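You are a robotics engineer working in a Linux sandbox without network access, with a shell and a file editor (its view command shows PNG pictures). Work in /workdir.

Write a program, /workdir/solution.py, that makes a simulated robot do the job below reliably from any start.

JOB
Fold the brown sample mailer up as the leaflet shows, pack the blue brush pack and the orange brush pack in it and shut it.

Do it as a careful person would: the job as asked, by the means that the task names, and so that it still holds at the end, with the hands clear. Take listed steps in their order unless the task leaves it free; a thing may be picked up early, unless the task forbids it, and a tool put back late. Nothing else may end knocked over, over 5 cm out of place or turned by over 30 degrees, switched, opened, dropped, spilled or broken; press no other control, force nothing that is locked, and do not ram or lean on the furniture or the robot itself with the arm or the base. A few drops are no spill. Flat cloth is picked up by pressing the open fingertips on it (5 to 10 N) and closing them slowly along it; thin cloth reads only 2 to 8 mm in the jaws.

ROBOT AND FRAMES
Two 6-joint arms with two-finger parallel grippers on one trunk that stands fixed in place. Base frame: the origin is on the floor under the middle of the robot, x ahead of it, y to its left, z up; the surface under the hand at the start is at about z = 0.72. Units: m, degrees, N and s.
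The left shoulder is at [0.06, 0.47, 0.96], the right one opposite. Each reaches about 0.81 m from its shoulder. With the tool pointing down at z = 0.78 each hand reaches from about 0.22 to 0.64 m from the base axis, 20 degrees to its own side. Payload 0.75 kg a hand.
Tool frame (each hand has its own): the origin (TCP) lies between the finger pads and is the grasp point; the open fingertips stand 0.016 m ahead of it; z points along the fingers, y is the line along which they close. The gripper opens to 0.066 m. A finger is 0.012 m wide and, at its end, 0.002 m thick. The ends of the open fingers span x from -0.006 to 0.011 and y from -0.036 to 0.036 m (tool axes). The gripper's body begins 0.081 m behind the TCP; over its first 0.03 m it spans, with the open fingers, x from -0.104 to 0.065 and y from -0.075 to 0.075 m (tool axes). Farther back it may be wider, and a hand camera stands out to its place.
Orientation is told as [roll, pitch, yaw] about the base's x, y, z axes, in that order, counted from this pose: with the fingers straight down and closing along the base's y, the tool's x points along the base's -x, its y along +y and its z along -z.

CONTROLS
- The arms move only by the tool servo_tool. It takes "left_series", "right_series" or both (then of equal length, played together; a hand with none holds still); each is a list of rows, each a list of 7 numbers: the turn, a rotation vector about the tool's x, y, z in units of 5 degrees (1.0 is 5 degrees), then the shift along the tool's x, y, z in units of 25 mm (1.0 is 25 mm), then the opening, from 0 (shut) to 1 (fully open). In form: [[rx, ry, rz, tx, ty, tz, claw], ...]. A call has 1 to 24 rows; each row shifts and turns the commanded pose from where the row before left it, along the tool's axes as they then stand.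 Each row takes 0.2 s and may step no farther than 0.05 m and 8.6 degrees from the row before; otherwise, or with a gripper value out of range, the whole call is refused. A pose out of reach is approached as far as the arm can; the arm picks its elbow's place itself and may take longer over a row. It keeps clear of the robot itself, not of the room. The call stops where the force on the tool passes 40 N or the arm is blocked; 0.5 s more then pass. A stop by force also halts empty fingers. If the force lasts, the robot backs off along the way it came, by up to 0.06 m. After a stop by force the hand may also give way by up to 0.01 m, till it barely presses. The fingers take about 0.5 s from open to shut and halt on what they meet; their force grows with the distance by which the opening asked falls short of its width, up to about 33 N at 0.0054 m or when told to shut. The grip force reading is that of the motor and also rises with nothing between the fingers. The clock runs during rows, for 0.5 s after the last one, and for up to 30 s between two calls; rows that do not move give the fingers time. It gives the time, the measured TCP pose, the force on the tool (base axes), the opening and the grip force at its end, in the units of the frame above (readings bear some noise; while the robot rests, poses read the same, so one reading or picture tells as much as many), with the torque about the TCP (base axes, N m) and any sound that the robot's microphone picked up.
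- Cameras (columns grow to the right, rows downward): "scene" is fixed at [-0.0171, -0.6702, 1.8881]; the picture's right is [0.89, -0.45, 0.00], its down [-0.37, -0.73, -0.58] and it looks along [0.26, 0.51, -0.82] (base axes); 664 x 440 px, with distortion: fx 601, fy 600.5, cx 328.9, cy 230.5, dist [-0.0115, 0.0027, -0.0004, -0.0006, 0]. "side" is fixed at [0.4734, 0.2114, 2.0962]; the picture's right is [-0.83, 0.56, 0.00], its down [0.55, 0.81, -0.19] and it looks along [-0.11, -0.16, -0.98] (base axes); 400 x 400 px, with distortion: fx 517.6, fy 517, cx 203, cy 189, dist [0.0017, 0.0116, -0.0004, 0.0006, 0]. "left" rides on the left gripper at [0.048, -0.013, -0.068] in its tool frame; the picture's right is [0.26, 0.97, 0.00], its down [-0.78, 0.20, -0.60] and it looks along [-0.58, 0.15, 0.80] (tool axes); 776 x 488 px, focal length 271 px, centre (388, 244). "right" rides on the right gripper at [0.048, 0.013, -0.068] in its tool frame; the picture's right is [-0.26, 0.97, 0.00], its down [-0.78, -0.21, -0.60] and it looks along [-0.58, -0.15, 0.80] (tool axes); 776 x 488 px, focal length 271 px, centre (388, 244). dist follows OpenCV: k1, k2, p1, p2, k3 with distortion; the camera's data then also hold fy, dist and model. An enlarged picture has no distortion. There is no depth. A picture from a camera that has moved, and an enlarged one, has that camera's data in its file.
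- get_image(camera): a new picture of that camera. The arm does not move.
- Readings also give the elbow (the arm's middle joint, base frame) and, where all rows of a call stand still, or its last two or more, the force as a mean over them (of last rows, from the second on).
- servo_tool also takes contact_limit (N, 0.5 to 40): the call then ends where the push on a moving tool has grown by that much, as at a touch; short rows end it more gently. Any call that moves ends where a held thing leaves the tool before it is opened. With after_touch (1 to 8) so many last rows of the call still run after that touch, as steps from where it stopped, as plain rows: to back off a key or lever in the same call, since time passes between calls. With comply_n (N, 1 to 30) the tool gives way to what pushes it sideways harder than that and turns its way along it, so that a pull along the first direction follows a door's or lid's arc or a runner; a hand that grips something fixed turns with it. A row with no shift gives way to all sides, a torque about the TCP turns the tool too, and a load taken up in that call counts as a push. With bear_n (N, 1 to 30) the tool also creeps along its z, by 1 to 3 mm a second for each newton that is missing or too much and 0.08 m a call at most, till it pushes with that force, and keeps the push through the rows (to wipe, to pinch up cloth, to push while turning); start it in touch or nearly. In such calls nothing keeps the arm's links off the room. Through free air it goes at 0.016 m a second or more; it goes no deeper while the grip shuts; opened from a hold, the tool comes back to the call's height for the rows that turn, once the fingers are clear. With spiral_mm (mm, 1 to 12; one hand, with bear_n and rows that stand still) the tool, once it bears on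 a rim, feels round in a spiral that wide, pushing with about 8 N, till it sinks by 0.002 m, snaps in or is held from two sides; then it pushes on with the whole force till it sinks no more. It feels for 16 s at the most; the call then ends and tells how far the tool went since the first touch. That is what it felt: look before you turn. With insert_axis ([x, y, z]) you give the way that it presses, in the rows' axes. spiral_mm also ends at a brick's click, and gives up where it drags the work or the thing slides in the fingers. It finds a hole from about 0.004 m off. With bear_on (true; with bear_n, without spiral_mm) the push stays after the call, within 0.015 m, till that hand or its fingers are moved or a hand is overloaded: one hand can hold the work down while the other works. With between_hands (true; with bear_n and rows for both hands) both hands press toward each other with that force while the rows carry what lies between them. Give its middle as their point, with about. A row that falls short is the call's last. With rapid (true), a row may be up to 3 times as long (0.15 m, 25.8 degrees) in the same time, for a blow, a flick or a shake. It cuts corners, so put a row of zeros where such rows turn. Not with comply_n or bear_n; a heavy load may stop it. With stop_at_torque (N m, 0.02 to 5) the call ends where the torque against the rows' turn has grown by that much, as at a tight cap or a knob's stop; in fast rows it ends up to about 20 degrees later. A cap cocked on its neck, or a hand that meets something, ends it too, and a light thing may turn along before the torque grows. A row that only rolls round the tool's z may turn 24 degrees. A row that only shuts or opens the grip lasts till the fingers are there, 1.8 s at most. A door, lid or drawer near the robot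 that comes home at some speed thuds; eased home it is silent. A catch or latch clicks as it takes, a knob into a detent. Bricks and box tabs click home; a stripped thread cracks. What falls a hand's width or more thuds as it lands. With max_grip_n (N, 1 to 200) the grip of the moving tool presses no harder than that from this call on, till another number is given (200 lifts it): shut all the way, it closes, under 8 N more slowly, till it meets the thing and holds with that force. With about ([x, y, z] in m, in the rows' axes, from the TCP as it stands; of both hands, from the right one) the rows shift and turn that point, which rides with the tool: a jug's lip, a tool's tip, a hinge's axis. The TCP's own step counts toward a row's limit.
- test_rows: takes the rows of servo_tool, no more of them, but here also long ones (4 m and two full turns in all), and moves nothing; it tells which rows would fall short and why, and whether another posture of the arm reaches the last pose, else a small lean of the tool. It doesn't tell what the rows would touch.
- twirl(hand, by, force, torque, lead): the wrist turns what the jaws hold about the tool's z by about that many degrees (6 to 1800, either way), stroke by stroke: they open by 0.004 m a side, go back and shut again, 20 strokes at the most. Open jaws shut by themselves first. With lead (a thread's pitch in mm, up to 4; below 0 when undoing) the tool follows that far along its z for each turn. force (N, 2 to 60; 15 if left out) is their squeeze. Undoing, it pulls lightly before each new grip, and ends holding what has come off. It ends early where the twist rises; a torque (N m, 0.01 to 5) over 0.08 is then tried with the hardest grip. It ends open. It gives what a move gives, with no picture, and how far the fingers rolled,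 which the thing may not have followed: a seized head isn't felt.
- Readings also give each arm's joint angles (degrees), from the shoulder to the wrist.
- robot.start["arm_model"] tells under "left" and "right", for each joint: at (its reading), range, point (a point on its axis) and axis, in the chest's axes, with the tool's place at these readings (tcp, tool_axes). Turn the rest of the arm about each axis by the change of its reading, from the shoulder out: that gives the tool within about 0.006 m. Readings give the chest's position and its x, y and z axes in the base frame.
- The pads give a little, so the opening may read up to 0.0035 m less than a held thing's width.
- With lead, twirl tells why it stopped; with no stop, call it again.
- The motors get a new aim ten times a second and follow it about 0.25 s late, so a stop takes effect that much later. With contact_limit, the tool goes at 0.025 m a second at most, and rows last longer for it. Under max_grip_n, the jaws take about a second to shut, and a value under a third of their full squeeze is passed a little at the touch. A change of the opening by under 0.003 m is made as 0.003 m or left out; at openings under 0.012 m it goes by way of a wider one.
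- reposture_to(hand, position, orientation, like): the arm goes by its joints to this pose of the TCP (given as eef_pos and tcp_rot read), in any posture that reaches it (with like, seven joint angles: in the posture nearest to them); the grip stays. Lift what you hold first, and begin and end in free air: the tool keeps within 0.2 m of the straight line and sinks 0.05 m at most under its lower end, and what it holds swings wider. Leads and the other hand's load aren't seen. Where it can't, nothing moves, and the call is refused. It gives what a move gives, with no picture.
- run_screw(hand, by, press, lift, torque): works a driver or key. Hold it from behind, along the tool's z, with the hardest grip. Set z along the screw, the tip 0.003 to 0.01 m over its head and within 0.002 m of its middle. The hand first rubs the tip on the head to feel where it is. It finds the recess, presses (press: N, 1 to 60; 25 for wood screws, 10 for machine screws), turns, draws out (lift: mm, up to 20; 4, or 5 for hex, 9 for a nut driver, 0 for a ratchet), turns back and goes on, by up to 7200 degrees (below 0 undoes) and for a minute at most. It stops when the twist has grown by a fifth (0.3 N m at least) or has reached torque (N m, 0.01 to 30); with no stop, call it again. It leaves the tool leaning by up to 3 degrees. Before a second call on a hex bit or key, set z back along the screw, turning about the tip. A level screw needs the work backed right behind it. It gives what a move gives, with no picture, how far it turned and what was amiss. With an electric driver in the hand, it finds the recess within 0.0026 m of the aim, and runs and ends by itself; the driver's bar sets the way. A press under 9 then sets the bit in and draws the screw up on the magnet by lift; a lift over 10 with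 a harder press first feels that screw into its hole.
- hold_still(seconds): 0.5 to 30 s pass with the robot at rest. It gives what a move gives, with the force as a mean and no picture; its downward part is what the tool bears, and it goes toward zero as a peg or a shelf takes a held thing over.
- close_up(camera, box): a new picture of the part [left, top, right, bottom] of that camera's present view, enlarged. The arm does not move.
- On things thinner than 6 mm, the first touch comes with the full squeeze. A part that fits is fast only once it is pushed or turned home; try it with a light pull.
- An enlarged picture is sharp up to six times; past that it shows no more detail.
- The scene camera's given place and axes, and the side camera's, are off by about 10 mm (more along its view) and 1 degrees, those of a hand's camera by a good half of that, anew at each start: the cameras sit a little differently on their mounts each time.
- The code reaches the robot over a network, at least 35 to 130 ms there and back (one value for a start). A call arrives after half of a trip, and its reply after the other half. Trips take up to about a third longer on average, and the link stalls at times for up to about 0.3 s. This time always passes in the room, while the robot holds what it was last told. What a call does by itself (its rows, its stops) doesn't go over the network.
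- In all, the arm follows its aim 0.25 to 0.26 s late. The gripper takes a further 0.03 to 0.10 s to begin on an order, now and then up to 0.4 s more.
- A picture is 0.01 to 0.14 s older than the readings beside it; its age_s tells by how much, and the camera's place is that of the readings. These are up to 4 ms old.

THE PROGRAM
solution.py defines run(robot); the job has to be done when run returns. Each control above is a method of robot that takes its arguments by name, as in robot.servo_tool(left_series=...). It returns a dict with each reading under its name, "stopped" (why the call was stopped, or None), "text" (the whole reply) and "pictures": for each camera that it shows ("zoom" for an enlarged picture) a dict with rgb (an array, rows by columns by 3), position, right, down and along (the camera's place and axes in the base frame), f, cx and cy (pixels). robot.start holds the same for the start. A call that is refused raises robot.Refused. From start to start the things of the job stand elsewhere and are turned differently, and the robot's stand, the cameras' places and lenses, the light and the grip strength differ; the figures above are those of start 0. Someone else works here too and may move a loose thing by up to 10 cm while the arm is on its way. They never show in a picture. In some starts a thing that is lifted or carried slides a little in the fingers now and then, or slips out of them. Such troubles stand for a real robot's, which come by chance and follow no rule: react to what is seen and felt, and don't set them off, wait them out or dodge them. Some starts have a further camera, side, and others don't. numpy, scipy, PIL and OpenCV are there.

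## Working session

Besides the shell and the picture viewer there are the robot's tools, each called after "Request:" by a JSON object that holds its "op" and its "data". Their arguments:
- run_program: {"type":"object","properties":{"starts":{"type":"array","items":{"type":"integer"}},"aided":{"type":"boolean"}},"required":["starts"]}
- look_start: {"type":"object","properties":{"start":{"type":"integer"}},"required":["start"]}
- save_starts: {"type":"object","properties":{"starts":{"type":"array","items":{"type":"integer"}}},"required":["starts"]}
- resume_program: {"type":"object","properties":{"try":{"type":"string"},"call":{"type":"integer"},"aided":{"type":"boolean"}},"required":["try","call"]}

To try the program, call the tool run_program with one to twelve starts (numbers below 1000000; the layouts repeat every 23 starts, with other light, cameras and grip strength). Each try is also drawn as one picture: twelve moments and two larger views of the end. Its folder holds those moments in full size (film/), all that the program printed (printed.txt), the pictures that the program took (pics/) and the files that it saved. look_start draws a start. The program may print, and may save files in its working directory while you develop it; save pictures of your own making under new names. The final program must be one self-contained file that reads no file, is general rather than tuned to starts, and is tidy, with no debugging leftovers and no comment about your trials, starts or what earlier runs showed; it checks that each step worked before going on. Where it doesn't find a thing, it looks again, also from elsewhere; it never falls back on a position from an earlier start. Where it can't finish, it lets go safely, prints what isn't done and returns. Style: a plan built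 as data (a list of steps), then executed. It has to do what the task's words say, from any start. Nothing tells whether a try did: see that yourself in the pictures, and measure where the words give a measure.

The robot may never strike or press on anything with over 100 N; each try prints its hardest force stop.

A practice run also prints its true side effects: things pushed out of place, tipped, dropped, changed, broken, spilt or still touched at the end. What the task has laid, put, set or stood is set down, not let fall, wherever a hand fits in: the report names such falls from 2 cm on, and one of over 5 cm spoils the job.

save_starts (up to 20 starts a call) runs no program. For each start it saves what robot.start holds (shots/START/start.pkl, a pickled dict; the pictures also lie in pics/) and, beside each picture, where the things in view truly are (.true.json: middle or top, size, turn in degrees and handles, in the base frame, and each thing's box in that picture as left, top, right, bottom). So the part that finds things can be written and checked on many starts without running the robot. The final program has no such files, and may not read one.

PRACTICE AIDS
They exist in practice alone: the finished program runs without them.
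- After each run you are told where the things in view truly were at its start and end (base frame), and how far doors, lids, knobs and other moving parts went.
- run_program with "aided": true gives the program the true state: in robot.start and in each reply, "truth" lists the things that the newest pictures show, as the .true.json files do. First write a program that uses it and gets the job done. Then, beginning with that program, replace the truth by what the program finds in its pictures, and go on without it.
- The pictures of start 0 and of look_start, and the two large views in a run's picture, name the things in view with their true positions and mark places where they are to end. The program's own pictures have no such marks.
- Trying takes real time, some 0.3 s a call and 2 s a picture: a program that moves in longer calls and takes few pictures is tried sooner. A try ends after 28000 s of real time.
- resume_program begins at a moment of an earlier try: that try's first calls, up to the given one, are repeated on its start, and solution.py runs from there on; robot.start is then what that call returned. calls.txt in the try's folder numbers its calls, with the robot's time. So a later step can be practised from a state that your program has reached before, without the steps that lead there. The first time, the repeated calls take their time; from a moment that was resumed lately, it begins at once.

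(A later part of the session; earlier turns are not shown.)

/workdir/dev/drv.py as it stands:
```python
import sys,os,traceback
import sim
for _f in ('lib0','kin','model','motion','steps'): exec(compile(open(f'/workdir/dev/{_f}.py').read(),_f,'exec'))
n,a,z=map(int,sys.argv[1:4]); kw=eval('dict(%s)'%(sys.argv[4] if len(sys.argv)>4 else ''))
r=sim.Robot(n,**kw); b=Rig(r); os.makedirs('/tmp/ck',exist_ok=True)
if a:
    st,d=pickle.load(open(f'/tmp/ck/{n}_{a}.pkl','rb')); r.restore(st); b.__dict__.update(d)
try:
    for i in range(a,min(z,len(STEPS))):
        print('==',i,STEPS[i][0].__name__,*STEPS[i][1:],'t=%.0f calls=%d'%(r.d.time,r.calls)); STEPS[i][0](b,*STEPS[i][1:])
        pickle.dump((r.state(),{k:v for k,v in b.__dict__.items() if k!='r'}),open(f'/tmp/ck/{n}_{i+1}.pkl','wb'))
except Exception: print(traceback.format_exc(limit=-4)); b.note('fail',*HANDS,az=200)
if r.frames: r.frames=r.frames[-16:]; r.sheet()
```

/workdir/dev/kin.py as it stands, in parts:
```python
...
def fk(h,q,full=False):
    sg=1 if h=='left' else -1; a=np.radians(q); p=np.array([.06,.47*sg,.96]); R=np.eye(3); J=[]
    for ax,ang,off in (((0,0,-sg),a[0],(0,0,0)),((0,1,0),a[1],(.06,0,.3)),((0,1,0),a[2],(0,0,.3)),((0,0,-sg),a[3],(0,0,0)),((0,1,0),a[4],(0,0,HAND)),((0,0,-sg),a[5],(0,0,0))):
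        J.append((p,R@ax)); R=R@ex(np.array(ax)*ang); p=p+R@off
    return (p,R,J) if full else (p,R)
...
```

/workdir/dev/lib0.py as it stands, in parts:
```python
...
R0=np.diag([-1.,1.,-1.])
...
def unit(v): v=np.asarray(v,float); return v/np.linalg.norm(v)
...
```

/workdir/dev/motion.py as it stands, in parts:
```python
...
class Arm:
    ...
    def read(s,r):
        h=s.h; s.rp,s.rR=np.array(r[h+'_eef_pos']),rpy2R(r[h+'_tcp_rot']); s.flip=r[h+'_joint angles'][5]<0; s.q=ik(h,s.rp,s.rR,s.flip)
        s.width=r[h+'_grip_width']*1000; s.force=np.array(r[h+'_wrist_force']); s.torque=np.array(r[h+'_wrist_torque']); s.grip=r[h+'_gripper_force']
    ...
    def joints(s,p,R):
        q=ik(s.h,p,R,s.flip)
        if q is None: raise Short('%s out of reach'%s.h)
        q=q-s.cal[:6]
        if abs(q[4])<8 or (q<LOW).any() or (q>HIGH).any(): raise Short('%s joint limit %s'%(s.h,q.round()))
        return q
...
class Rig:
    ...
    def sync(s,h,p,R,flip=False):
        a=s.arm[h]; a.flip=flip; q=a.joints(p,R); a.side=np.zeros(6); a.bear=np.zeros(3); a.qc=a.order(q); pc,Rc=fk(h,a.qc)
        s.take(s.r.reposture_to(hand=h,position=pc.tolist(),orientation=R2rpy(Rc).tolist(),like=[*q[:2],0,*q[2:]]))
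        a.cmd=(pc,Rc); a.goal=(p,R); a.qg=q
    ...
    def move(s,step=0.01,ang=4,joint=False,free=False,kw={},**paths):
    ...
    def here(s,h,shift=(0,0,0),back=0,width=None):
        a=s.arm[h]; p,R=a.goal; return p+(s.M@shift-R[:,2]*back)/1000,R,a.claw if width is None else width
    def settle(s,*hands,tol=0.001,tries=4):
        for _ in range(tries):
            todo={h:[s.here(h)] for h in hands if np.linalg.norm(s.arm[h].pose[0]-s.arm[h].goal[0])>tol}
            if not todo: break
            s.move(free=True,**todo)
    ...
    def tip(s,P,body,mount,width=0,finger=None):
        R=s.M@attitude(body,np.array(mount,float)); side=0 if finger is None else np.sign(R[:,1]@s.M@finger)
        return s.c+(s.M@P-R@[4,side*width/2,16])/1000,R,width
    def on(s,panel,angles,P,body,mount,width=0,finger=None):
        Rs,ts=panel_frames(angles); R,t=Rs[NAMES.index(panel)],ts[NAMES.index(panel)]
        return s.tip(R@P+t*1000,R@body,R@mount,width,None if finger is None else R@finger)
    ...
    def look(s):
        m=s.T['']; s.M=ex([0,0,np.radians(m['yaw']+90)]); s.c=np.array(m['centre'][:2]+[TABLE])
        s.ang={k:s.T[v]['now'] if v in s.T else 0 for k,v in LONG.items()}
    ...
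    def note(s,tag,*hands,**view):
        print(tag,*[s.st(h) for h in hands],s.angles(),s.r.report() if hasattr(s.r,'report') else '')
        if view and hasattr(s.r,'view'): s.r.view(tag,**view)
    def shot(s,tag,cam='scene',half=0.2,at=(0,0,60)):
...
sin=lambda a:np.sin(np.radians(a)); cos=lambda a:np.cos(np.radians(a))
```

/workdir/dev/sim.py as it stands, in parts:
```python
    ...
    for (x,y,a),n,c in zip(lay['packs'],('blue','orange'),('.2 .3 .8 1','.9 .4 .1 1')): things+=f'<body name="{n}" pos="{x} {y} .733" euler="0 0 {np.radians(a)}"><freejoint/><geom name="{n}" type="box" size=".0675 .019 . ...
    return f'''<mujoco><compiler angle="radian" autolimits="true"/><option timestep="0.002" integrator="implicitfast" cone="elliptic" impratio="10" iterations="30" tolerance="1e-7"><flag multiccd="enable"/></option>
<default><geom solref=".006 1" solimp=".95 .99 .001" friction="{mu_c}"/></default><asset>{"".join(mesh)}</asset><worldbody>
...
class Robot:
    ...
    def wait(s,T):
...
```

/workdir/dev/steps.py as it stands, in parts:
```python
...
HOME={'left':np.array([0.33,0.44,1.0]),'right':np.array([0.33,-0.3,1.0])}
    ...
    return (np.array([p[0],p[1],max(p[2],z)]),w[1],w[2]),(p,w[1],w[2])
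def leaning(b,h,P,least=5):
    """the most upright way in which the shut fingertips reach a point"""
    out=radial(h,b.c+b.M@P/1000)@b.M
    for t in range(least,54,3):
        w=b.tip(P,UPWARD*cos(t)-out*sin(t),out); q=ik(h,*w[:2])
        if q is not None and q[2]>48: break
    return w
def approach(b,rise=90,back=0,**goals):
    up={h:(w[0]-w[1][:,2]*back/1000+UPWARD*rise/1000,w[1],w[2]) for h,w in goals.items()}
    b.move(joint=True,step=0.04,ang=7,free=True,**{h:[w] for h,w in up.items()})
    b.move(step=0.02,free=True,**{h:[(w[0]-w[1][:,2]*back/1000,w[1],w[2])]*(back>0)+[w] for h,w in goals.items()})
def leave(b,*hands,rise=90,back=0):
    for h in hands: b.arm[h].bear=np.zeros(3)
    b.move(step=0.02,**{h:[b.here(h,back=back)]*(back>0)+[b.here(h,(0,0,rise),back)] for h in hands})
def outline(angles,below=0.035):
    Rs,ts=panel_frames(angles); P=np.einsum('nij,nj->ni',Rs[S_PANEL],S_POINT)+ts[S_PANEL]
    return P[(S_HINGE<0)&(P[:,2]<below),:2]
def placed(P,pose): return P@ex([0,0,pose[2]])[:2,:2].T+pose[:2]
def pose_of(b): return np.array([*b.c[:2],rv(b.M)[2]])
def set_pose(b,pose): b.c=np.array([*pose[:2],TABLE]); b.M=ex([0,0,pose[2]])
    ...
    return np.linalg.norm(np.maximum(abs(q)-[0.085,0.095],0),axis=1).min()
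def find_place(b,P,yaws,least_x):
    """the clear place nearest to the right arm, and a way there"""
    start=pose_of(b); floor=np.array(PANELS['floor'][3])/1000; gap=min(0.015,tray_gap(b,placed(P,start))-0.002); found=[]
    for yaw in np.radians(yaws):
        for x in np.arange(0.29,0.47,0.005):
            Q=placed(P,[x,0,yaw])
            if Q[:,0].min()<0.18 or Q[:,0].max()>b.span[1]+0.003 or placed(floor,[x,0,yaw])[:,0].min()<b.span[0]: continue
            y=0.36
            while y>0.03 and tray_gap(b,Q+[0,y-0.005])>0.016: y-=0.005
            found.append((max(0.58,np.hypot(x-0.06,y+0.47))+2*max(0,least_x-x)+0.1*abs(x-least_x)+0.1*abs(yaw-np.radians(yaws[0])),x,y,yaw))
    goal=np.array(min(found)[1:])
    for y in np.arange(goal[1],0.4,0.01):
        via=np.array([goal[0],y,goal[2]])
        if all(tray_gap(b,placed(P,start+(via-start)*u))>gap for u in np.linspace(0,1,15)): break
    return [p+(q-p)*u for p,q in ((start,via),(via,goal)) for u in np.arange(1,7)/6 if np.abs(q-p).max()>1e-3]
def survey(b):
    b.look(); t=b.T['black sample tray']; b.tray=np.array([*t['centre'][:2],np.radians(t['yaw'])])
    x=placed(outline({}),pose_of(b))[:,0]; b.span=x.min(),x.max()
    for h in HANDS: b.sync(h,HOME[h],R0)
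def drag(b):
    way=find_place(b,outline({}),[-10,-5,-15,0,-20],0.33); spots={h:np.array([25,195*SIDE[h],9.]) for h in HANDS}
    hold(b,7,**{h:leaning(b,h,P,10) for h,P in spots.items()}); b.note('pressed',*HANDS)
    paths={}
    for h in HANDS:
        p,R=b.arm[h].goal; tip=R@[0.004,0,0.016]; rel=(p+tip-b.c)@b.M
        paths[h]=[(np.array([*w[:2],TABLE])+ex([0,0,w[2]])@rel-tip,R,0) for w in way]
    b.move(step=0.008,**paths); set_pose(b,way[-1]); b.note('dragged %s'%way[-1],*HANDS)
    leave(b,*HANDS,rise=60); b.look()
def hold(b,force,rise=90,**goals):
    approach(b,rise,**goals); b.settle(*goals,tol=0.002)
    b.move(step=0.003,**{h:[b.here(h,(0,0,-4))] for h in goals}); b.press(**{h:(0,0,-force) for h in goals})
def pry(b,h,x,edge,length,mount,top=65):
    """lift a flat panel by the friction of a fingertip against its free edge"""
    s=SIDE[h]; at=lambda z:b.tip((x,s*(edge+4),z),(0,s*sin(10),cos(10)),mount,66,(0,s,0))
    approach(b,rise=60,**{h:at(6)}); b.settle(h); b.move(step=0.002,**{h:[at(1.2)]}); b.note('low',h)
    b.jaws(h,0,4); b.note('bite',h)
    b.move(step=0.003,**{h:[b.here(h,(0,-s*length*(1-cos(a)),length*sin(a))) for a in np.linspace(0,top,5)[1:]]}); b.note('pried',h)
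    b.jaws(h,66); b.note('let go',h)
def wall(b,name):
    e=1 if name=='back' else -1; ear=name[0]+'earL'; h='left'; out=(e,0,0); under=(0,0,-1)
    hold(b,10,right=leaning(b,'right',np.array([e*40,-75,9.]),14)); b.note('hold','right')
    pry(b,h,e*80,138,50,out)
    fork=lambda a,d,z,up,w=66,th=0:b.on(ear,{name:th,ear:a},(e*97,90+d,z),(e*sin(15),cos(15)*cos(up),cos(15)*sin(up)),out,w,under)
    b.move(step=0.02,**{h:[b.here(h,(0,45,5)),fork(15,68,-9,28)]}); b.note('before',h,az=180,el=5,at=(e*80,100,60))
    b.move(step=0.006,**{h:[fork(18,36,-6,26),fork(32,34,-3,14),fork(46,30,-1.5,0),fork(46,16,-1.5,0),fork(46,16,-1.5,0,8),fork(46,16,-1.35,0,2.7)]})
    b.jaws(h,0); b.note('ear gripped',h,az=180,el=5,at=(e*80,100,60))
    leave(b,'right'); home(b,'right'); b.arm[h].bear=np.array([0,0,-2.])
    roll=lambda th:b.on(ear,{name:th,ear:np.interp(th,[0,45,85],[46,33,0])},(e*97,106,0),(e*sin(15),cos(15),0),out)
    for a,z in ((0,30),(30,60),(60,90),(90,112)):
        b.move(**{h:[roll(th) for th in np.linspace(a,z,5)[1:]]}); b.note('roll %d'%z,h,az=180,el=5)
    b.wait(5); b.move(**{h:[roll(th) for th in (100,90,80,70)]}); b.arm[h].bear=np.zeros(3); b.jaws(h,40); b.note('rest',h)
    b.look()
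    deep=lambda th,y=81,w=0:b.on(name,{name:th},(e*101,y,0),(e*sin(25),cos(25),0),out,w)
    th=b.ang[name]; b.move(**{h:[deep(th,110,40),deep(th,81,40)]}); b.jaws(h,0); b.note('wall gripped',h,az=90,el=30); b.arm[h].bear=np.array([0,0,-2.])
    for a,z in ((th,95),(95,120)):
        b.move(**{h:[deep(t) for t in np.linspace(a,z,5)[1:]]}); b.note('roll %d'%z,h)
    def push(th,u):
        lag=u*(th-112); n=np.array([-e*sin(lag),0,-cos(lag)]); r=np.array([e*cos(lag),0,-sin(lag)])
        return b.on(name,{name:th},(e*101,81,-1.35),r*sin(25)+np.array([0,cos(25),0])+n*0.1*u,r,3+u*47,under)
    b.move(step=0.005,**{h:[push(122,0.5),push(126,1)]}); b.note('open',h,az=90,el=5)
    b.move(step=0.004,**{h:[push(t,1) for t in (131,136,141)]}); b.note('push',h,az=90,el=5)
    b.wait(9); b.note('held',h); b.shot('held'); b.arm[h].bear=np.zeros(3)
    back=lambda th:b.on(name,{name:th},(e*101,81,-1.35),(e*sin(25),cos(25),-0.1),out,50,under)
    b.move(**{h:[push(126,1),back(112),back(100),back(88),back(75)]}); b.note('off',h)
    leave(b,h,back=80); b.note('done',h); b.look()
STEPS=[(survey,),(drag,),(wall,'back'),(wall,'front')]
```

```bash
cd /workdir/dev; python3 - <<'E'
s=open('steps.py').read()
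a=s.index("HOME="); z=s.index("def leaning")
s=s[:a]+'''HOME={'left':np.array([5,-15,105.]),'right':np.array([30,-5,95.])}
def radial(h,p): return unit([p[0]-0.06,p[1]-0.47*SIDE[h],0])
def home(b,*hands):
    b.move(joint=True,step=0.04,ang=7,**{h:[(*fk(h,np.r_[HOME[h],b.arm[h].qg[3:]]+b.arm[h].cal[:6]),b.arm[h].claw)] for h in hands})
def turn_wrist(b,h,w,flip):
    home(b,h); b.arm[h].flip=flip; b.sync(h,*fk(h,np.r_[HOME[h],b.arm[h].joints(*w[:2])[3:]]+b.arm[h].cal[:6]),flip)
'''+s[z:]
s=s.replace("def approach(b,rise=90,back=0,**goals):","def approach(b,rise=90,back=0,flip=False,**goals):")
s=s.replace("    b.move(joint=True,step=0.04,ang=7,free=True,","    for h,w in up.items():\n        if b.arm[h].flip!=flip: turn_wrist(b,h,w,flip)\n    b.move(joint=True,step=0.04,ang=7,free=True,")
s=s.replace("b.sync(h,HOME[h],R0)","b.sync(h,*fk(h,np.r_[HOME[h],0,90,45]))")
s=s.replace("np.array([e*40,-75,9.]),14)","np.array([e*30,-200,9.]),25)").replace("pry(b,h,e*80,138,50,out)","pry(b,h,e*80,138,50,(1,0,0)); leave(b,h,rise=120)")
s=s.replace("b.move(step=0.02,**{h:[b.here(h,(0,45,5)),fork(15,68,-9,28)]}); b.note","b.look(); approach(b,flip=True,**{h:fork(15,68,-9,28)}); b.settle(h); b.note")
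s=s.replace("leave(b,'right'); home(b,'right'); b.arm[h].bear","b.arm[h].bear").replace("(90,112)","(90,104)").replace("for th in (100,90,80,70)","for th in (90,80,70,60)")
s=s.replace("leave(b,h,back=80); b.note('done',h); b.look()","leave(b,h,back=80); leave(b,'right'); b.note('done',h); b.look()")
s=s.replace("find_place(b,outline({}),[-10,-5,-15,0,-20],0.33)","find_place(b,outline({}),[-10,-5,-15,0,-20],0.35,0.68)").replace("def find_place(b,P,yaws,least_x):","def find_place(b,P,yaws,least_x,near):").replace("max(0.58,np.hypot(x-0.06,y+0.47))","np.hypot(x-0.06,y+0.47)").replace("while y>0.03 and","while np.hypot(x-0.06,y+0.47)>near and")
open('steps.py','w').write(s)
E
time python3 drv.py 12 0 4
```

```text
== 0 survey t=0 calls=1
== 1 drag t=2 calls=3
pressed l[ 24 197   3] F[0 0 6] w0 r[  24 -195    3] F[0 0 7] w0  |m [0 0] -0 t0 R.tipp>innerR:4 R.tipm>innerR:4 L.tipp>innerL:3 L.tipm>innerL:3
dragged [ 0.345   0.145  -0.1745] l[ 21 196   3] F[-2 -1 10] w0 r[  28 -197    3] F[ 2 -1  7] w0 topL=-1 |m [ 0 -8] 4 t0 L.tipp>innerL:9 L.tipm>innerL:9 R.tipp>innerR:8 R.tipm>innerR:8
== 2 wall back t=19 calls=11
hold r[  30 -201    4] F[ 0  0 11] w0 topR=-1 innerR=1 |m [0 0] -0 t0 L.tipp>innerL:3 L.tipm>innerL:3 R.tipp>innerR:5 R.tipm>innerR:5
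low l[ 80 109   7] F[0 0 0] w66  |m [0 0] -0 t0 R.tipp>innerR:6 R.tipm>innerR:6
bite l[ 82 117   6] F[1 8 0] w37 topR=-2 innerR=2 |m [ 2 -2] -1 t0 R.tipp>innerR:8 R.tipm>innerR:8 L.tipp>bearL:8
pried l[80 81 53] F[0 0 0] w0 bearL=38 |m [ 3 -4] -1 t0 L.tipp>bearL:15 R.tipp>innerR:9 R.tipm>innerR:9 L.tipm>bearL:1
let go l[80 81 53] F[0 0 0] w66  |m [ 3 -4] -1 t0 R.tipp>innerR:9 R.tipm>innerR:9
before l[ 97 135  34] F[0 0 0] w66  |m [0 0] -0 t0 R.tipp>innerR:9 R.tipm>innerR:9
ear gripped l[ 98 101  13] F[1 4 1] w1 bearL=46 |m [1 0] -0 t0 R.tipp>innerR:10 R.tipm>innerR:9 L.tipp>bearL:39 L.tipm>bearL:36
roll 30 l[ 88 106  32] F[ 0 -3  1] w1 back=29 lid=-2 bearL=38 topL=0 innerR=1 |m [1 4] -1 t0 L.tipp>bearL:49 L.tipm>bearL:47 R.tipp>innerR:10 R.tipm>innerR:10 L.finp>bearL:1
roll 60 l[ 73 110  43] F[ -5 -18  -2] w0 back=59 bearL=22 |m [3 4] -1 t0 L.tipp>bearL:48 L.tipm>bearL:51 L.finm>bearL:15 R.tipp>innerR:11 R.tipm>innerR:11 L.finp>bearL:13
roll 90 l[ 53 110  47] F[-5 -5  0] w0 back=90 lid=-0 bearL=1 |m [1 1] -0 t0 L.tipp>bearL:55 L.finp>bearL:19 L.tipm>bearL:52 L.finm>bearL:20 R.tipp>innerR:13 R.tipm>innerR:13
roll 104 l[ 41 108  46] F[1 3 3] w0 back=103 lid=1 |m [0 1] -0 t0 L.tipp>bearL:46 L.finp>bearL:17 L.tipm>bearL:49 L.finm>bearL:18 R.tipp>innerR:11 R.tipm>innerR:11 R.mount>wingR:2
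rest l[ 71 106  44] F[0 0 0] w40 back=59 lid=-1 bearL=11 |m [1 2] -1 t0 L.tipp>bearL:54 L.tipm>bearL:52 R.tipp>innerR:12 R.tipm>innerR:12 L.finp>bearL:25 L.finm>bearL:21 L.cam>innerL:0
wall gripped l[77 81 44] F[-1  0  1] w2 bearL=0 |m [0 0] -0 t0 R.tipp>innerR:9 R.tipm>innerR:9 L.tipp>back:18 L.tipm>back:18 L.tipp>wingL:9 L.tipm>wingL:9 L.tipp>bearL:14 L.tipm>bearL:15
roll 95 l[47 81 50] F[0 0 2] w2 back=95 |m [0 0] 0 t0 L.tipp>back:19 L.tipm>back:20 L.tipp>wingL:13 L.tipm>wingL:13 L.tipp>bearL:14 L.tipm>bearL:15 R.tipp>innerR:9 R.tipm>innerR:9
roll 120 l[27 81 44] F[0 0 2] w2 back=120 lid=1 |m [0 0] 0 t0 L.tipp>back:21 L.tipm>back:20 L.tipp>wingL:9 L.tipm>wingL:9 R.mount>wingR:0 L.tipp>bearL:16 L.tipm>bearL:16 R.tipp>innerR:10 R.tipm>innerR:10
open l[ 5 84 35] F[ 3 -1  4] w50 back=116 lid=2 bearL=3 |m [-3  0] 1 t0 L.tipp>back:5 R.tipp>innerR:10 R.tipm>innerR:9 L.tipp>wingL:0 L.tipp>bearL:1
push l[-2 85 28] F[4 0 6] w50 back=125 bearL=1 |m [-5  0] 1 t0 L.tipp>back:7 R.tipp>innerR:9 R.tipm>innerR:9
held l[-4 85 27] F[3 0 4] w50 back=110 bearL=5 |m [-15  -2] 4 t0 L.tipp>back:6 R.tipp>innerR:9 R.tipm>innerR:9 L.cam>innerL:2
off l[42 84 55] F[0 0 0] w50 back=72 lid=1 bearL=10 |m [-25  -4] 7 t0 L.tipp>back:4 L.cam>innerL:2 R.tipp>innerR:10 R.tipm>innerR:10 L.tipp>bearL:1 L.finp>wingL:0
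done l[ 58 156 176] F[0 0 0] w50 topR=-0 |m [-26  -6] 7 t0 R.tipp>innerR:9 R.tipm>innerR:9
== 3 wall front t=110 calls=46
Traceback (most recent call last):
  File "steps", line 62, in hold
  File "steps", line 20, in approach
  File "motion", line 59, in move
  File "motion", line 25, in joints
Short: right joint limit [ 60.  33. 114.  -0.   8.   0.]

fail l[102 151 176] F[0 0 0] w50 r[ -30 -200   99] F[0 0 0] w0  |m [0 0] -0 t0 
real	0m17.894s
user	0m17.936s
sys	0m0.083s
```

```bash
cd /workdir/dev; python3 - <<'E'
s=open('sim.py').read()
s=s.replace('iterations="30"','iterations="30" noslip_iterations="3"')
open('sim.py','w').write(s)
s=open('steps.py').read()
s=s.replace("    hold(b,10,right=leaning(b,'right',np.array([e*30,-200,9.]),25)); b.note('hold','right')\n","    if e>0: hold(b,12,right=b.tip((20,-203,9),(0.2,-0.55,0.8),(0,1,0)))\n")
a=s.index("    def push(th,u):"); z=s.index("STEPS=")
s=s[:a]+'''    def push(th,r,u):
        lag=u*(th-112); n=np.array([-e*sin(lag),0,-cos(lag)]); rad=np.array([e*cos(lag),0,-sin(lag)])
        return b.on(name,{name:th},(e*(51.5+r),81,-1.35),rad*sin(25+5*u)+np.array([0,cos(25),0])+n*0.15*u,rad,3+u*47,under)
    b.move(step=0.002,**{h:[push(122,53,0.5),push(124,52,1)]}); b.note('open',h,az=90,el=5)
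    b.move(step=0.003,**{h:[push(130,49,1),push(136,46,1),push(142,43,1)]}); b.note('push',h,az=90,el=5)
    b.wait(9); b.note('held',h); b.shot('held'); b.arm[h].bear=np.zeros(3)
    back=lambda th:b.on(name,{name:th},(e*101,81,-1.35),(e*sin(25),cos(25),-0.1),out,50,under)
    b.move(**{h:[push(126,48,1),back(112),back(100),back(88),back(75)]}); b.note('off',h)
    leave(b,h,back=80)
    if e<0: leave(b,'right')
    b.note('done',h); b.look()
'''+s[z:]
s=s.replace("(e*101,y,0)","(e*105,y,0)")
open('steps.py','w').write(s)
E
time python3 drv.py 12 0 4 | tail -n +12
```

```text
roll 30 l[ 87 105  32] F[ 4 12  2] w1 back=29 lid=-2 bearL=38 topL=-0 |m [1 3] -0 t0 L.tipp>bearL:45 L.tipm>bearL:46 R.tipp>innerR:9 R.tipm>innerR:10 L.finp>bearL:1
roll 60 l[ 73 110  44] F[ -3 -12   0] w1 back=59 bearL=22 |m [3 4] -1 t0 L.tipp>bearL:52 L.finp>bearL:13 L.tipm>bearL:50 R.tipp>innerR:10 R.tipm>innerR:11 L.finm>bearL:12
roll 90 l[ 52 110  47] F[-6 -7  0] w1 back=89 lid=0 bearL=1 |m [0 4] 0 t0 L.tipp>bearL:42 L.finp>bearL:15 L.tipm>bearL:39 L.finm>bearL:19 R.tipp>innerR:14 R.tipm>innerR:15
roll 104 l[ 43 108  47] F[2 1 1] w0 back=104 |m [2 4] -0 t0 L.tipp>bearL:44 L.finp>bearL:14 L.tipm>bearL:51 L.finm>bearL:18 R.tipp>innerR:11 R.tipm>innerR:12
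rest l[ 71 105  45] F[0 0 0] w40 back=59 lid=-1 bearL=11 |m [1 4] 0 t0 L.tipp>bearL:54 L.finp>bearL:23 L.tipm>bearL:51 L.finm>bearL:24 R.tipp>innerR:11 R.tipm>innerR:12
wall gripped l[78 81 50] F[1 1 0] w2 bearL=-0 |m [-1  0] 0 t0 R.tipp>innerR:11 R.tipm>innerR:12 L.tipp>back:13 L.tipm>back:12 L.tipm>lid:3 L.tipm>wingL:13 L.tipp>bearL:13 L.tipm>bearL:14 L.tipp>lid:3 L.tipp>wingL:13
roll 95 l[46 81 56] F[-2  1  6] w2 back=94 lid=0 |m [-1  0] 0 t0 L.tipp>back:17 L.tipm>back:17 L.tipp>lid:4 L.tipm>lid:4 L.tipp>wingL:16 L.tipm>wingL:18 L.tipp>bearL:9 L.tipm>bearL:12 R.tipp>innerR:11 R.tipm>innerR:12
roll 120 l[24 81 49] F[-3  2  6] w2 back=120 |m [0 0] 0 t0 L.tipp>back:22 L.tipm>back:21 L.tipp>lid:5 L.tipm>lid:6 L.tipp>wingL:15 L.tipm>wingL:15 L.tipp>bearL:8 L.tipm>bearL:10 R.tipp>innerR:11 R.tipm>innerR:12
open l[ 5 85 39] F[2 0 5] w50 back=118 lid=2 bearL=3 |m [0 0] 0 t0 L.tipp>back:4 L.tipp>lid:2 L.tipp>bearL:1 R.tipp>innerR:11 R.tipm>innerR:12 L.tipp>wingL:0
push l[ 1 85 25] F[ 1  0 10] w50 back=131 bearL=1 |m [0 0] 0 t0 L.tipp>back:7 R.tipp>innerR:11 R.tipm>innerR:12
held l[ 0 84 25] F[ 1 -1  8] w50 back=133 lid=4 |m [0 0] 0 t0 L.tipp>back:7 R.tipp>innerR:11 R.tipm>innerR:12
off l[42 84 55] F[0 0 0] w50 back=80 lid=2 bearL=11 |m [-13  -2] 4 t0 L.tipp>back:6 R.tipp>innerR:11 R.tipm>innerR:12 L.tipp>wingL:0
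done l[ 58 156 176] F[0 0 0] w50  |m [-13  -2] 4 t0 R.tipp>innerR:10 R.tipm>innerR:11
== 3 wall front t=112 calls=45
low l[-80 110   7] F[0 0 0] w66  |m [0 0] 0 t0 R.tipp>innerR:10 R.tipm>innerR:11
bite l[-82 113   5] F[-1  9  2] w49  |m [-1  0] 0 t0 R.tipp>innerR:10 R.tipm>innerR:11 L.tipp>fearL:10
pried l[-79  80  54] F[0 0 0] w0 fearL=42 |m [-1 -1] 1 t0 L.tipp>fearL:25 R.tipp>innerR:11 R.tipm>innerR:12 L.tipm>fearL:4
let go l[-79  80  54] F[0 0 0] w66  |m [-1 -1] 1 t0 R.tipp>innerR:10 R.tipm>innerR:11
  ! stopped: force
Traceback (most recent call last):
  File "steps", line 76, in wall
  File "steps", line 20, in approach
  File "motion", line 70, in move
  File "motion", line 55, in send
Short: force

fail l[-97 138  84] F[ 4 11 17] w66 r[  20 -208    4] F[ 0  0 21] w0  |m [0 0] 0 t0 R.tipp>innerR:10 R.tipm>innerR:11 L.mount>platform:107
real	0m27.544s
user	0m27.467s
sys	0m0.103s
```

```bash
cd /workdir/dev; cat > /tmp/t.py <<'E'
import sys; sys.path.insert(0,'/workdir/dev'); import sim
for _f in ('lib0','kin','model','motion','steps'): exec(compile(open(f'/workdir/dev/{_f}.py').read(),_f,'exec'))
class B: pass
for n,l in enumerate(sim.LAY):
    b=B(); set_pose(b,l['m']); b.tray=np.array([*l['tray'][:2],np.radians(l['tray'][2])]); x=placed(outline({}),pose_of(b))[:,0]; b.span=x.min(),x.max(); out=[]
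    for ang,yaws,lx in ((dict(back=85),[-22],0.345),(dict(back=85),[-35],0.33),(dict(back=85,front=85),[-22],0.3),(dict(back=85,front=85),[-10],0.3),(dict(back=85,front=85,outerR=50),[-22],0.33),(dict(back=85,front=85,outerR=90,outerL=90),[-22],0.33)):
        w=find_place(b,outline(ang),yaws,lx,0.5)[-1]; out.append('%.2f(%.2f %.2f)'%(np.hypot(w[0]-.06,w[1]+.47),*w[:2]))
    print(n,*out)
E
python3 /tmp/t.py
```

```text
0 0.51(0.34 -0.04) 0.50(0.36 -0.07) 0.50(0.31 -0.04) 0.51(0.30 -0.03) 0.50(0.34 -0.06) 0.50(0.34 -0.06)
1 0.62(0.37 0.07) 0.52(0.38 -0.05) 0.62(0.37 0.07) 0.62(0.35 0.08) 0.62(0.37 0.07) 0.62(0.37 0.07)
2 0.66(0.33 0.13) 0.66(0.35 0.12) 0.60(0.31 0.07) 0.60(0.29 0.08) 0.50(0.29 -0.03) 0.50(0.29 -0.03)
3 0.68(0.35 0.14) 0.63(0.35 0.09) 0.61(0.31 0.08) 0.65(0.29 0.13) 0.62(0.32 0.09) 0.62(0.32 0.09)
4 0.50(0.39 -0.10) 0.50(0.39 -0.10) 0.50(0.39 -0.10) 0.50(0.36 -0.07) 0.50(0.39 -0.10) 0.50(0.39 -0.10)
5 0.57(0.33 0.03) 0.56(0.35 0.00) 0.54(0.31 0.00) 0.57(0.29 0.05) 0.56(0.33 0.02) 0.56(0.33 0.02)
6 0.65(0.35 0.11) 0.62(0.35 0.08) 0.62(0.31 0.10) 0.63(0.30 0.11) 0.58(0.33 0.04) 0.58(0.33 0.04)
7 0.50(0.34 -0.05) 0.50(0.36 -0.07) 0.50(0.31 -0.04) 0.51(0.30 -0.03) 0.50(0.33 -0.05) 0.50(0.33 -0.05)
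8 0.71(0.41 0.15) 0.60(0.43 0.00) 0.71(0.41 0.15) 0.74(0.40 0.19) 0.71(0.41 0.15) 0.71(0.41 0.15)
9 0.57(0.37 0.01) 0.55(0.38 -0.03) 0.57(0.37 0.01) 0.58(0.35 0.04) 0.57(0.37 0.01) 0.57(0.37 0.01)
10 0.50(0.33 -0.05) 0.51(0.35 -0.05) 0.50(0.31 -0.04) 0.50(0.30 -0.04) 0.50(0.33 -0.05) 0.50(0.33 -0.05)
11 0.67(0.33 0.14) 0.66(0.35 0.12) 0.64(0.31 0.11) 0.67(0.29 0.15) 0.65(0.33 0.12) 0.65(0.33 0.12)
12 0.54(0.33 -0.00) 0.54(0.35 -0.02) 0.51(0.31 -0.03) 0.53(0.29 0.00) 0.53(0.33 -0.01) 0.53(0.33 -0.01)
13 0.50(0.35 -0.06) 0.50(0.36 -0.07) 0.50(0.33 -0.05) 0.50(0.30 -0.04) 0.50(0.34 -0.06) 0.50(0.34 -0.06)
14 0.50(0.39 -0.10) 0.50(0.39 -0.10) 0.50(0.39 -0.10) 0.50(0.39 -0.10) 0.50(0.39 -0.10) 0.50(0.39 -0.10)
15 0.50(0.34 -0.05) 0.52(0.36 -0.05) 0.50(0.34 -0.05) 0.53(0.33 -0.01) 0.50(0.34 -0.05) 0.50(0.34 -0.05)
16 0.56(0.35 0.01) 0.51(0.35 -0.06) 0.50(0.31 -0.04) 0.54(0.30 0.01) 0.51(0.33 -0.04) 0.51(0.33 -0.04)
17 0.50(0.39 -0.10) 0.50(0.40 -0.11) 0.50(0.39 -0.10) 0.50(0.39 -0.10) 0.50(0.39 -0.10) 0.50(0.39 -0.10)
18 0.57(0.34 0.02) 0.54(0.35 -0.01) 0.57(0.34 0.02) 0.61(0.32 0.08) 0.55(0.34 0.00) 0.55(0.34 0.00)
19 0.56(0.37 -0.00) 0.55(0.39 -0.03) 0.56(0.37 -0.00) 0.59(0.36 0.04) 0.56(0.37 -0.01) 0.56(0.37 -0.01)
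```

```bash
cd /workdir; ls; ls dev; wc -l dev/*.py; cat dev/mk.sh
```

```text
dev
pics
runs
shots
show.py
solution.py
start0
CAL.pkl
cal.pkl
cals.py
drv.py
e1.py
e10.py
e11.py
e12.py
e13.py
e2.py
e3.py
e4.py
e5.py
e6.py
e7.py
e8.py
e9.py
flatfit.py
g.py
geo.py
kin.py
last.sh
lay.json
lay.py
lay2.py
lay3.py
lib0.py
lib1.py
mk.sh
model.py
mont.py
motion.py
rect.py
rect2.py
sim.py
steps.py
t.py
t2.py
t3.py
t4.py
t5.py
true_poses.npy
    1 dev/cals.py
   13 dev/drv.py
   17 dev/e1.py
   22 dev/e10.py
   15 dev/e11.py
   29 dev/e12.py
   30 dev/e13.py
   19 dev/e2.py
   13 dev/e3.py
   14 dev/e4.py
    6 dev/e5.py
   29 dev/e6.py
   18 dev/e7.py
   16 dev/e8.py
   23 dev/e9.py
   42 dev/flatfit.py
   17 dev/g.py
   33 dev/geo.py
   25 dev/kin.py
   22 dev/lay.py
   22 dev/lay2.py
   28 dev/lay3.py
   53 dev/lib0.py
   30 dev/lib1.py
   66 dev/model.py
   12 dev/mont.py
  126 dev/motion.py
   20 dev/rect.py
   48 dev/rect2.py
  170 dev/sim.py
  100 dev/steps.py
   21 dev/t.py
   20 dev/t2.py
   21 dev/t3.py
   16 dev/t4.py
   12 dev/t5.py
 1169 total
#!/bin/bash
cd /workdir/dev; cat "$@" > /workdir/solution.py
```

```bash
cd /workdir/dev; cat lib0.py kin.py model.py cals.py
```

```text
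import numpy as np, json, pickle, cv2
from scipy.spatial.transform import Rotation as Rot
from PIL import Image
np.set_printoptions(precision=4,suppress=True,linewidth=160)
R0=np.diag([-1.,1.,-1.])
def rpy2R(r): return Rot.from_euler('xyz',r,degrees=True).as_matrix()@R0
def R2rpy(R): return Rot.from_matrix(R@R0).as_euler('xyz',degrees=True)
def rv(R): return Rot.from_matrix(R).as_rotvec()
def ex(v): return Rot.from_rotvec(v).as_matrix()
def unit(v): v=np.asarray(v,float); return v/np.linalg.norm(v)
def odd(r):
    for l in r['text'].split('\n'):
        if not l.startswith(('left_','right_','clock','chest','left joints allow','right joints allow')): print('  !',l)
class Bot:
    def __init__(s,robot):
        s.r=robot; s.last=robot.start; s.cmd={}; s.claw={}
        for h in ('left','right'):
            s.cmd[h]=s.pose(h); s.claw[h]=min(1,s.last[h+'_grip_width']/0.066)
    def pose(s,h): return np.array(s.last[h+'_eef_pos']),rpy2R(s.last[h+'_tcp_rot'])
    def rows(s,h,wps,step=0.03,ang=7):
        p,R=s.cmd[h]; c=s.claw[h]; out=[]
        for w in wps:
            p1=p if w[0] is None else np.array(w[0],float); R1=R if w[1] is None else w[1]; c1=c if len(w)<3 or w[2] is None else w[2]
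            d=rv(R.T@R1); n=int(max(1,np.ceil(np.linalg.norm(p1-p)/step),np.ceil(np.degrees(np.linalg.norm(d))/ang)))
            dp=(p1-p)/n
            for i in range(n):
                out.append(list(np.degrees(d/n)/5)+list(R.T@dp/0.025)+[c1]); R=R@ex(d/n); p=p+dp
            c=c1
        s.cmd[h]=(p,R); s.claw[h]=c
        return out
    def go(s,left=None,right=None,step=0.03,ang=7,**kw):
        ser={h:s.rows(h,w,step,ang) for h,w in (('left',left),('right',right)) if w}
        n=max(len(v) for v in ser.values())
        for h,v in ser.items(): v+= [[0]*6+[v[-1][6]]]*(n-len(v))
        for i in range(0,n,24):
            s.last=s.r.servo_tool(**{h+'_series':[[float(x) for x in r] for r in v[i:i+24]] for h,v in ser.items()},**kw)
            odd(s.last)
            if 'out of reach' in s.last['text']: raise RuntimeError('short')
            if s.last['stopped']: break
        return s.last
    def err(s,h):
        p,R=s.pose(h); pc,Rc=s.cmd[h]
        return 'err mm %s deg %s F %s'%(np.round((p-pc)*1000,1),np.round(np.degrees(rv(R@Rc.T)),1),s.last[h+'_wrist_force'])
def proj(pic,P):
    d=np.asarray(P)-pic['position']; z=d@pic['along']
    return np.stack([pic['cx']+pic['f']*(d@pic['right'])/z,pic['cy']+pic['f']*(d@pic['down'])/z],-1)
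def zoom_at(robot,cam,P,half):
    pic=robot.start['pictures'][cam]; u=proj(pic,P); h,w=pic['rgb'].shape[:2]
    r=half*pic['f']/((P-pic['position'])@pic['along']); ry=r*h/w
    cx=np.clip(u[0],r,w-r); cy=np.clip(u[1],ry,h-ry)
    return robot.close_up(camera=cam,box=[int(cx-r),int(cy-ry),int(cx+r),int(cy+ry)])
def frame(z,y):
    z=unit(z); y=unit(y-z*(np.dot(y,z))); return np.stack([np.cross(y,z),y,z],1)
UP,FORE,HAND=np.hypot(.3,.06),.3,.1997
BEND=np.degrees(np.arctan2(.06,.3))
def ik(h,p,R,flip=False):
    """joint angles (6) as read, for the wrist-down posture; None if out of reach"""
    sg=1 if h=='left' else -1
    w=np.asarray(p)-HAND*R[:,2]-[.06,.47*sg,.96]
    az=np.arctan2(w[1],w[0]); r=np.hypot(w[0],w[1]); d=np.hypot(r,w[2])
    c=(d*d-UP*UP-FORE*FORE)/(2*UP*FORE)
    if abs(c)>1: return None
    e=np.arccos(c); a=np.arctan2(r,w[2])-np.arctan2(FORE*np.sin(e),UP+FORE*np.cos(e))
    F=ex([0,0,az])@ex([0,a+e,0])   # z along the forearm
    Q=F.T@R
    q6=np.arccos(np.clip(Q[2,2],-1,1)); q5=np.arctan2(Q[1,2],Q[0,2]); q7=np.arctan2(Q[2,1],-Q[2,0])
    if flip: q5,q6,q7=q5-np.sign(q5)*np.pi,-q6,q7-np.sign(q7)*np.pi
    return np.array([-sg*np.degrees(az),np.degrees(a)-BEND,np.degrees(e)+BEND,-sg*np.degrees(q5),np.degrees(q6),-np.degrees(q7)*sg])
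def fk(h,q,full=False):
    sg=1 if h=='left' else -1; a=np.radians(q); p=np.array([.06,.47*sg,.96]); R=np.eye(3); J=[]
    for ax,ang,off in (((0,0,-sg),a[0],(0,0,0)),((0,1,0),a[1],(.06,0,.3)),((0,1,0),a[2],(0,0,.3)),((0,0,-sg),a[3],(0,0,0)),((0,1,0),a[4],(0,0,HAND)),((0,0,-sg),a[5],(0,0,0))):
        J.append((p,R@ax)); R=R@ex(np.array(ax)*ang); p=p+R@off
    return (p,R,J) if full else (p,R)
def gravity(h,q):
    """torque of gravity about each joint"""
    p,R,J=fk(h,q,True); sh,el,wr=J[1][0],J[2][0],J[4][0]
    mass=[(0.79,sh+(el-sh)*0.68,1),(0.32,el+(wr-el)*0.35,2),(0.41,el+(wr-el)*0.84,3),(0.115,wr+R[:,2]*0.047,4),(0.6,p+R@[-0.012,0,-0.095],5)]
    return np.array([sum(m*np.cross(c-o,[0,0,-9.81])@ax for m,c,k in mass if k>=j) for j,(o,ax) in enumerate(J)])
from scipy.ndimage import map_coordinates, gaussian_filter1d
THICK=0.0027
def _mirror(half): return half+[(x,-y) for x,y in half[::-1]]
def _panels():
    """name -> (parent, hinge point, hinge axis, outline); mm, on the flat blank"""
    P={'floor':(None,(0,0),(0,1),_mirror([(-51.5,93.3),(51.5,93.3)])),
       'front':('floor',(-51.5,0),(0,1),_mirror([(-51.5,90),(-113.9,90),(-113.9,11.5),(-108,10),(-103.5,4.5)])),
       'back':('floor',(51.5,0),(0,-1),_mirror([(51.5,90),(114.5,90)])),
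       'lid':('back',(114.5,0),(0,-1),_mirror([(114.5,82),(214.1,82)])),
       'tuck':('lid',(214.1,0),(0,-1),_mirror([(214.1,78.6),(251,78.6),(259,77),(265.5,72.5),(270.3,66),(272,58)]))}
    for n,s in (('L',1),('R',-1)):
        def add(name,parent,y,pts): P[name+n]=(parent,(0,s*y),(s,0),[(a,s*b) for a,b in pts])
        ear=[(54.8,90),(54.8,134),(58.8,138),(96.5,138),(111,113),(112.6,90)]
        add('fear','front',90,[(-a,b) for a,b in ear]); add('bear','back',90,ear)
        add('wing','lid',82,[(117.5,82),(118.5,91),(122,101),(128,111),(136,119.5),(147,128.5),(160,137),(189.3,137),(209,82)])
        add('outer','floor',93.3,[(-52.9,93.3),(52.9,93.3),(52.9,156.3),(-52.9,156.3)])
        add('top','outer'+n,156.3,[(-48.8,156.3),(48.8,156.3),(48.6,163),(-48.6,163)])
        add('inner','top'+n,163,[(-48.6,163),(48.6,163),(46,224.8),(10,224.8),(8.5,227.8),(-8.5,227.8),(-10,224.8),(-46,224.8)])
    return P
PANELS=_panels(); NAMES=list(PANELS); HINGES=NAMES[1:]
def rot(axis,a):
    x,y,z=axis; K=np.array([[0,-z,y],[z,0,-x],[-y,x,0.]]); return np.eye(3)+np.sin(a)*K+(1-np.cos(a))*K@K
def panel_frames(ang):
    """rotation and shift that take each panel's flat points (mid plane z=0) to the mailer's frame"""
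    Rs,ts={},{}
    for n,(par,h,ax,_) in PANELS.items():
        if par is None: Rs[n],ts[n]=np.eye(3),np.array([0,0,THICK/2]); continue
        r=rot((*ax,0),np.radians(ang.get(n,0))); h=np.array([*h,0])/1000
        Rs[n]=Rs[par]@r; ts[n]=ts[par]+Rs[par]@(h-r@h)
    return np.array([Rs[n] for n in NAMES]),np.array([ts[n] for n in NAMES])
def _samples(step=5.):
    S=[]; masks=np.zeros((len(NAMES),420,480),np.uint8)
    for i,n in enumerate(NAMES):
        poly=np.array(PANELS[n][3],float)
        cv2.fillPoly(masks[i],[np.round((poly[:,::-1]+[240,130])*16).astype(np.int32)],1,shift=4)
        sgn=np.sign(np.sum(poly[:,0]*np.roll(poly[:,1],-1)-poly[:,1]*np.roll(poly[:,0],-1)))
        loops=[(poly,sgn)]
        if n=='floor': loops+=[(np.array([(-10.9,s*87.7-2.1),(10.9,s*87.7-2.1),(10.9,s*87.7+2.1),(-10.9,s*87.7+2.1)]),-1) for s in (1,-1)]
        for pl,sg in loops:
            for a,b in zip(pl,np.roll(pl,-1,0)):
                L=np.linalg.norm(b-a); d=(b-a)/L; k=max(1,int(round(L/step)))
                for u in (np.arange(k)+.5)/k:
                    p=a+u*(b-a); hinge=-1
                    for j,m in enumerate(NAMES):
                        par,h,ax,o=PANELS[m]
                        if par and (m==n or par==n) and abs(d@ax)>.999 and abs((p-h)@[ax[1],ax[0]])<.2 and sg==sgn and pl is poly:
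                            along=np.array(o)@ax
                            if along.min()<p@ax<along.max(): hinge=j
                    S.append((i,*p,*d,sg*d[1],-sg*d[0],hinge))
    S=np.array(S); z=np.zeros((len(S),1))
    return S[:,0].astype(int),np.hstack([S[:,1:3]/1000,z]),np.hstack([S[:,3:5],z]),np.hstack([S[:,5:7],z]),S[:,7].astype(int),masks
S_PANEL,S_POINT,S_DIR,S_OUT,S_HINGE,MASKS=_samples()
def hidden(P,eye,Rs,ts,own,slack=0.002):
    """which points are hidden from the eye by a panel"""
    out=np.zeros(len(P),bool); far=np.linalg.norm(P-eye,axis=1)
    for i in range(len(NAMES)):
        e=(eye-ts[i])@Rs[i]; q=(P-ts[i])@Rs[i]
        with np.errstate(all='ignore'): u=e[2]/(e[2]-q[:,2])
        ok=(u>0)&((1-u)*far>slack)&(own!=i)
        h=np.round((e+np.where(ok,u,0)[:,None]*(q-e))[:,:2]*1000+[130,240]).astype(int)
        ok&=(h>=0).all(1)&(h<[420,480]).all(1)
        out[ok]|=MASKS[i,h[ok,0],h[ok,1]]>0
    return out
def brownness(rgb):
    g=cv2.GaussianBlur(rgb.astype(np.float32),(0,0),0.7)
    return g
CALS={(12, 'left'): [0.64291, -0.44892, 0.71352, -0.03708, -1.92841, 3.8656, 0.00476, -0.00387, -0.00184, 0.00107, 0.00089, 0.00836], (12, 'right'): [-0.45535, -0.17394, 0.36214, 1.06087, 0.12699, -4.70003, 0.00423, -0.00906, -0.00199, -0.00729, -0.00011, -0.00015], (5, 'left'): [-1.65361, -0.60588, 0.71905, 4.22791, 0.03518, -1.44491, 0.00488, -0.00478, 0.00103, -0.00382, -0.0012, 0.00452], (5, 'right'): [0.03326, -0.1796, 0.1668, 0.66021, -0.24314, -0.78544, -0.00452, 0.00409, -0.00042, 0.01063, 0.00093, -0.01477]}
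```

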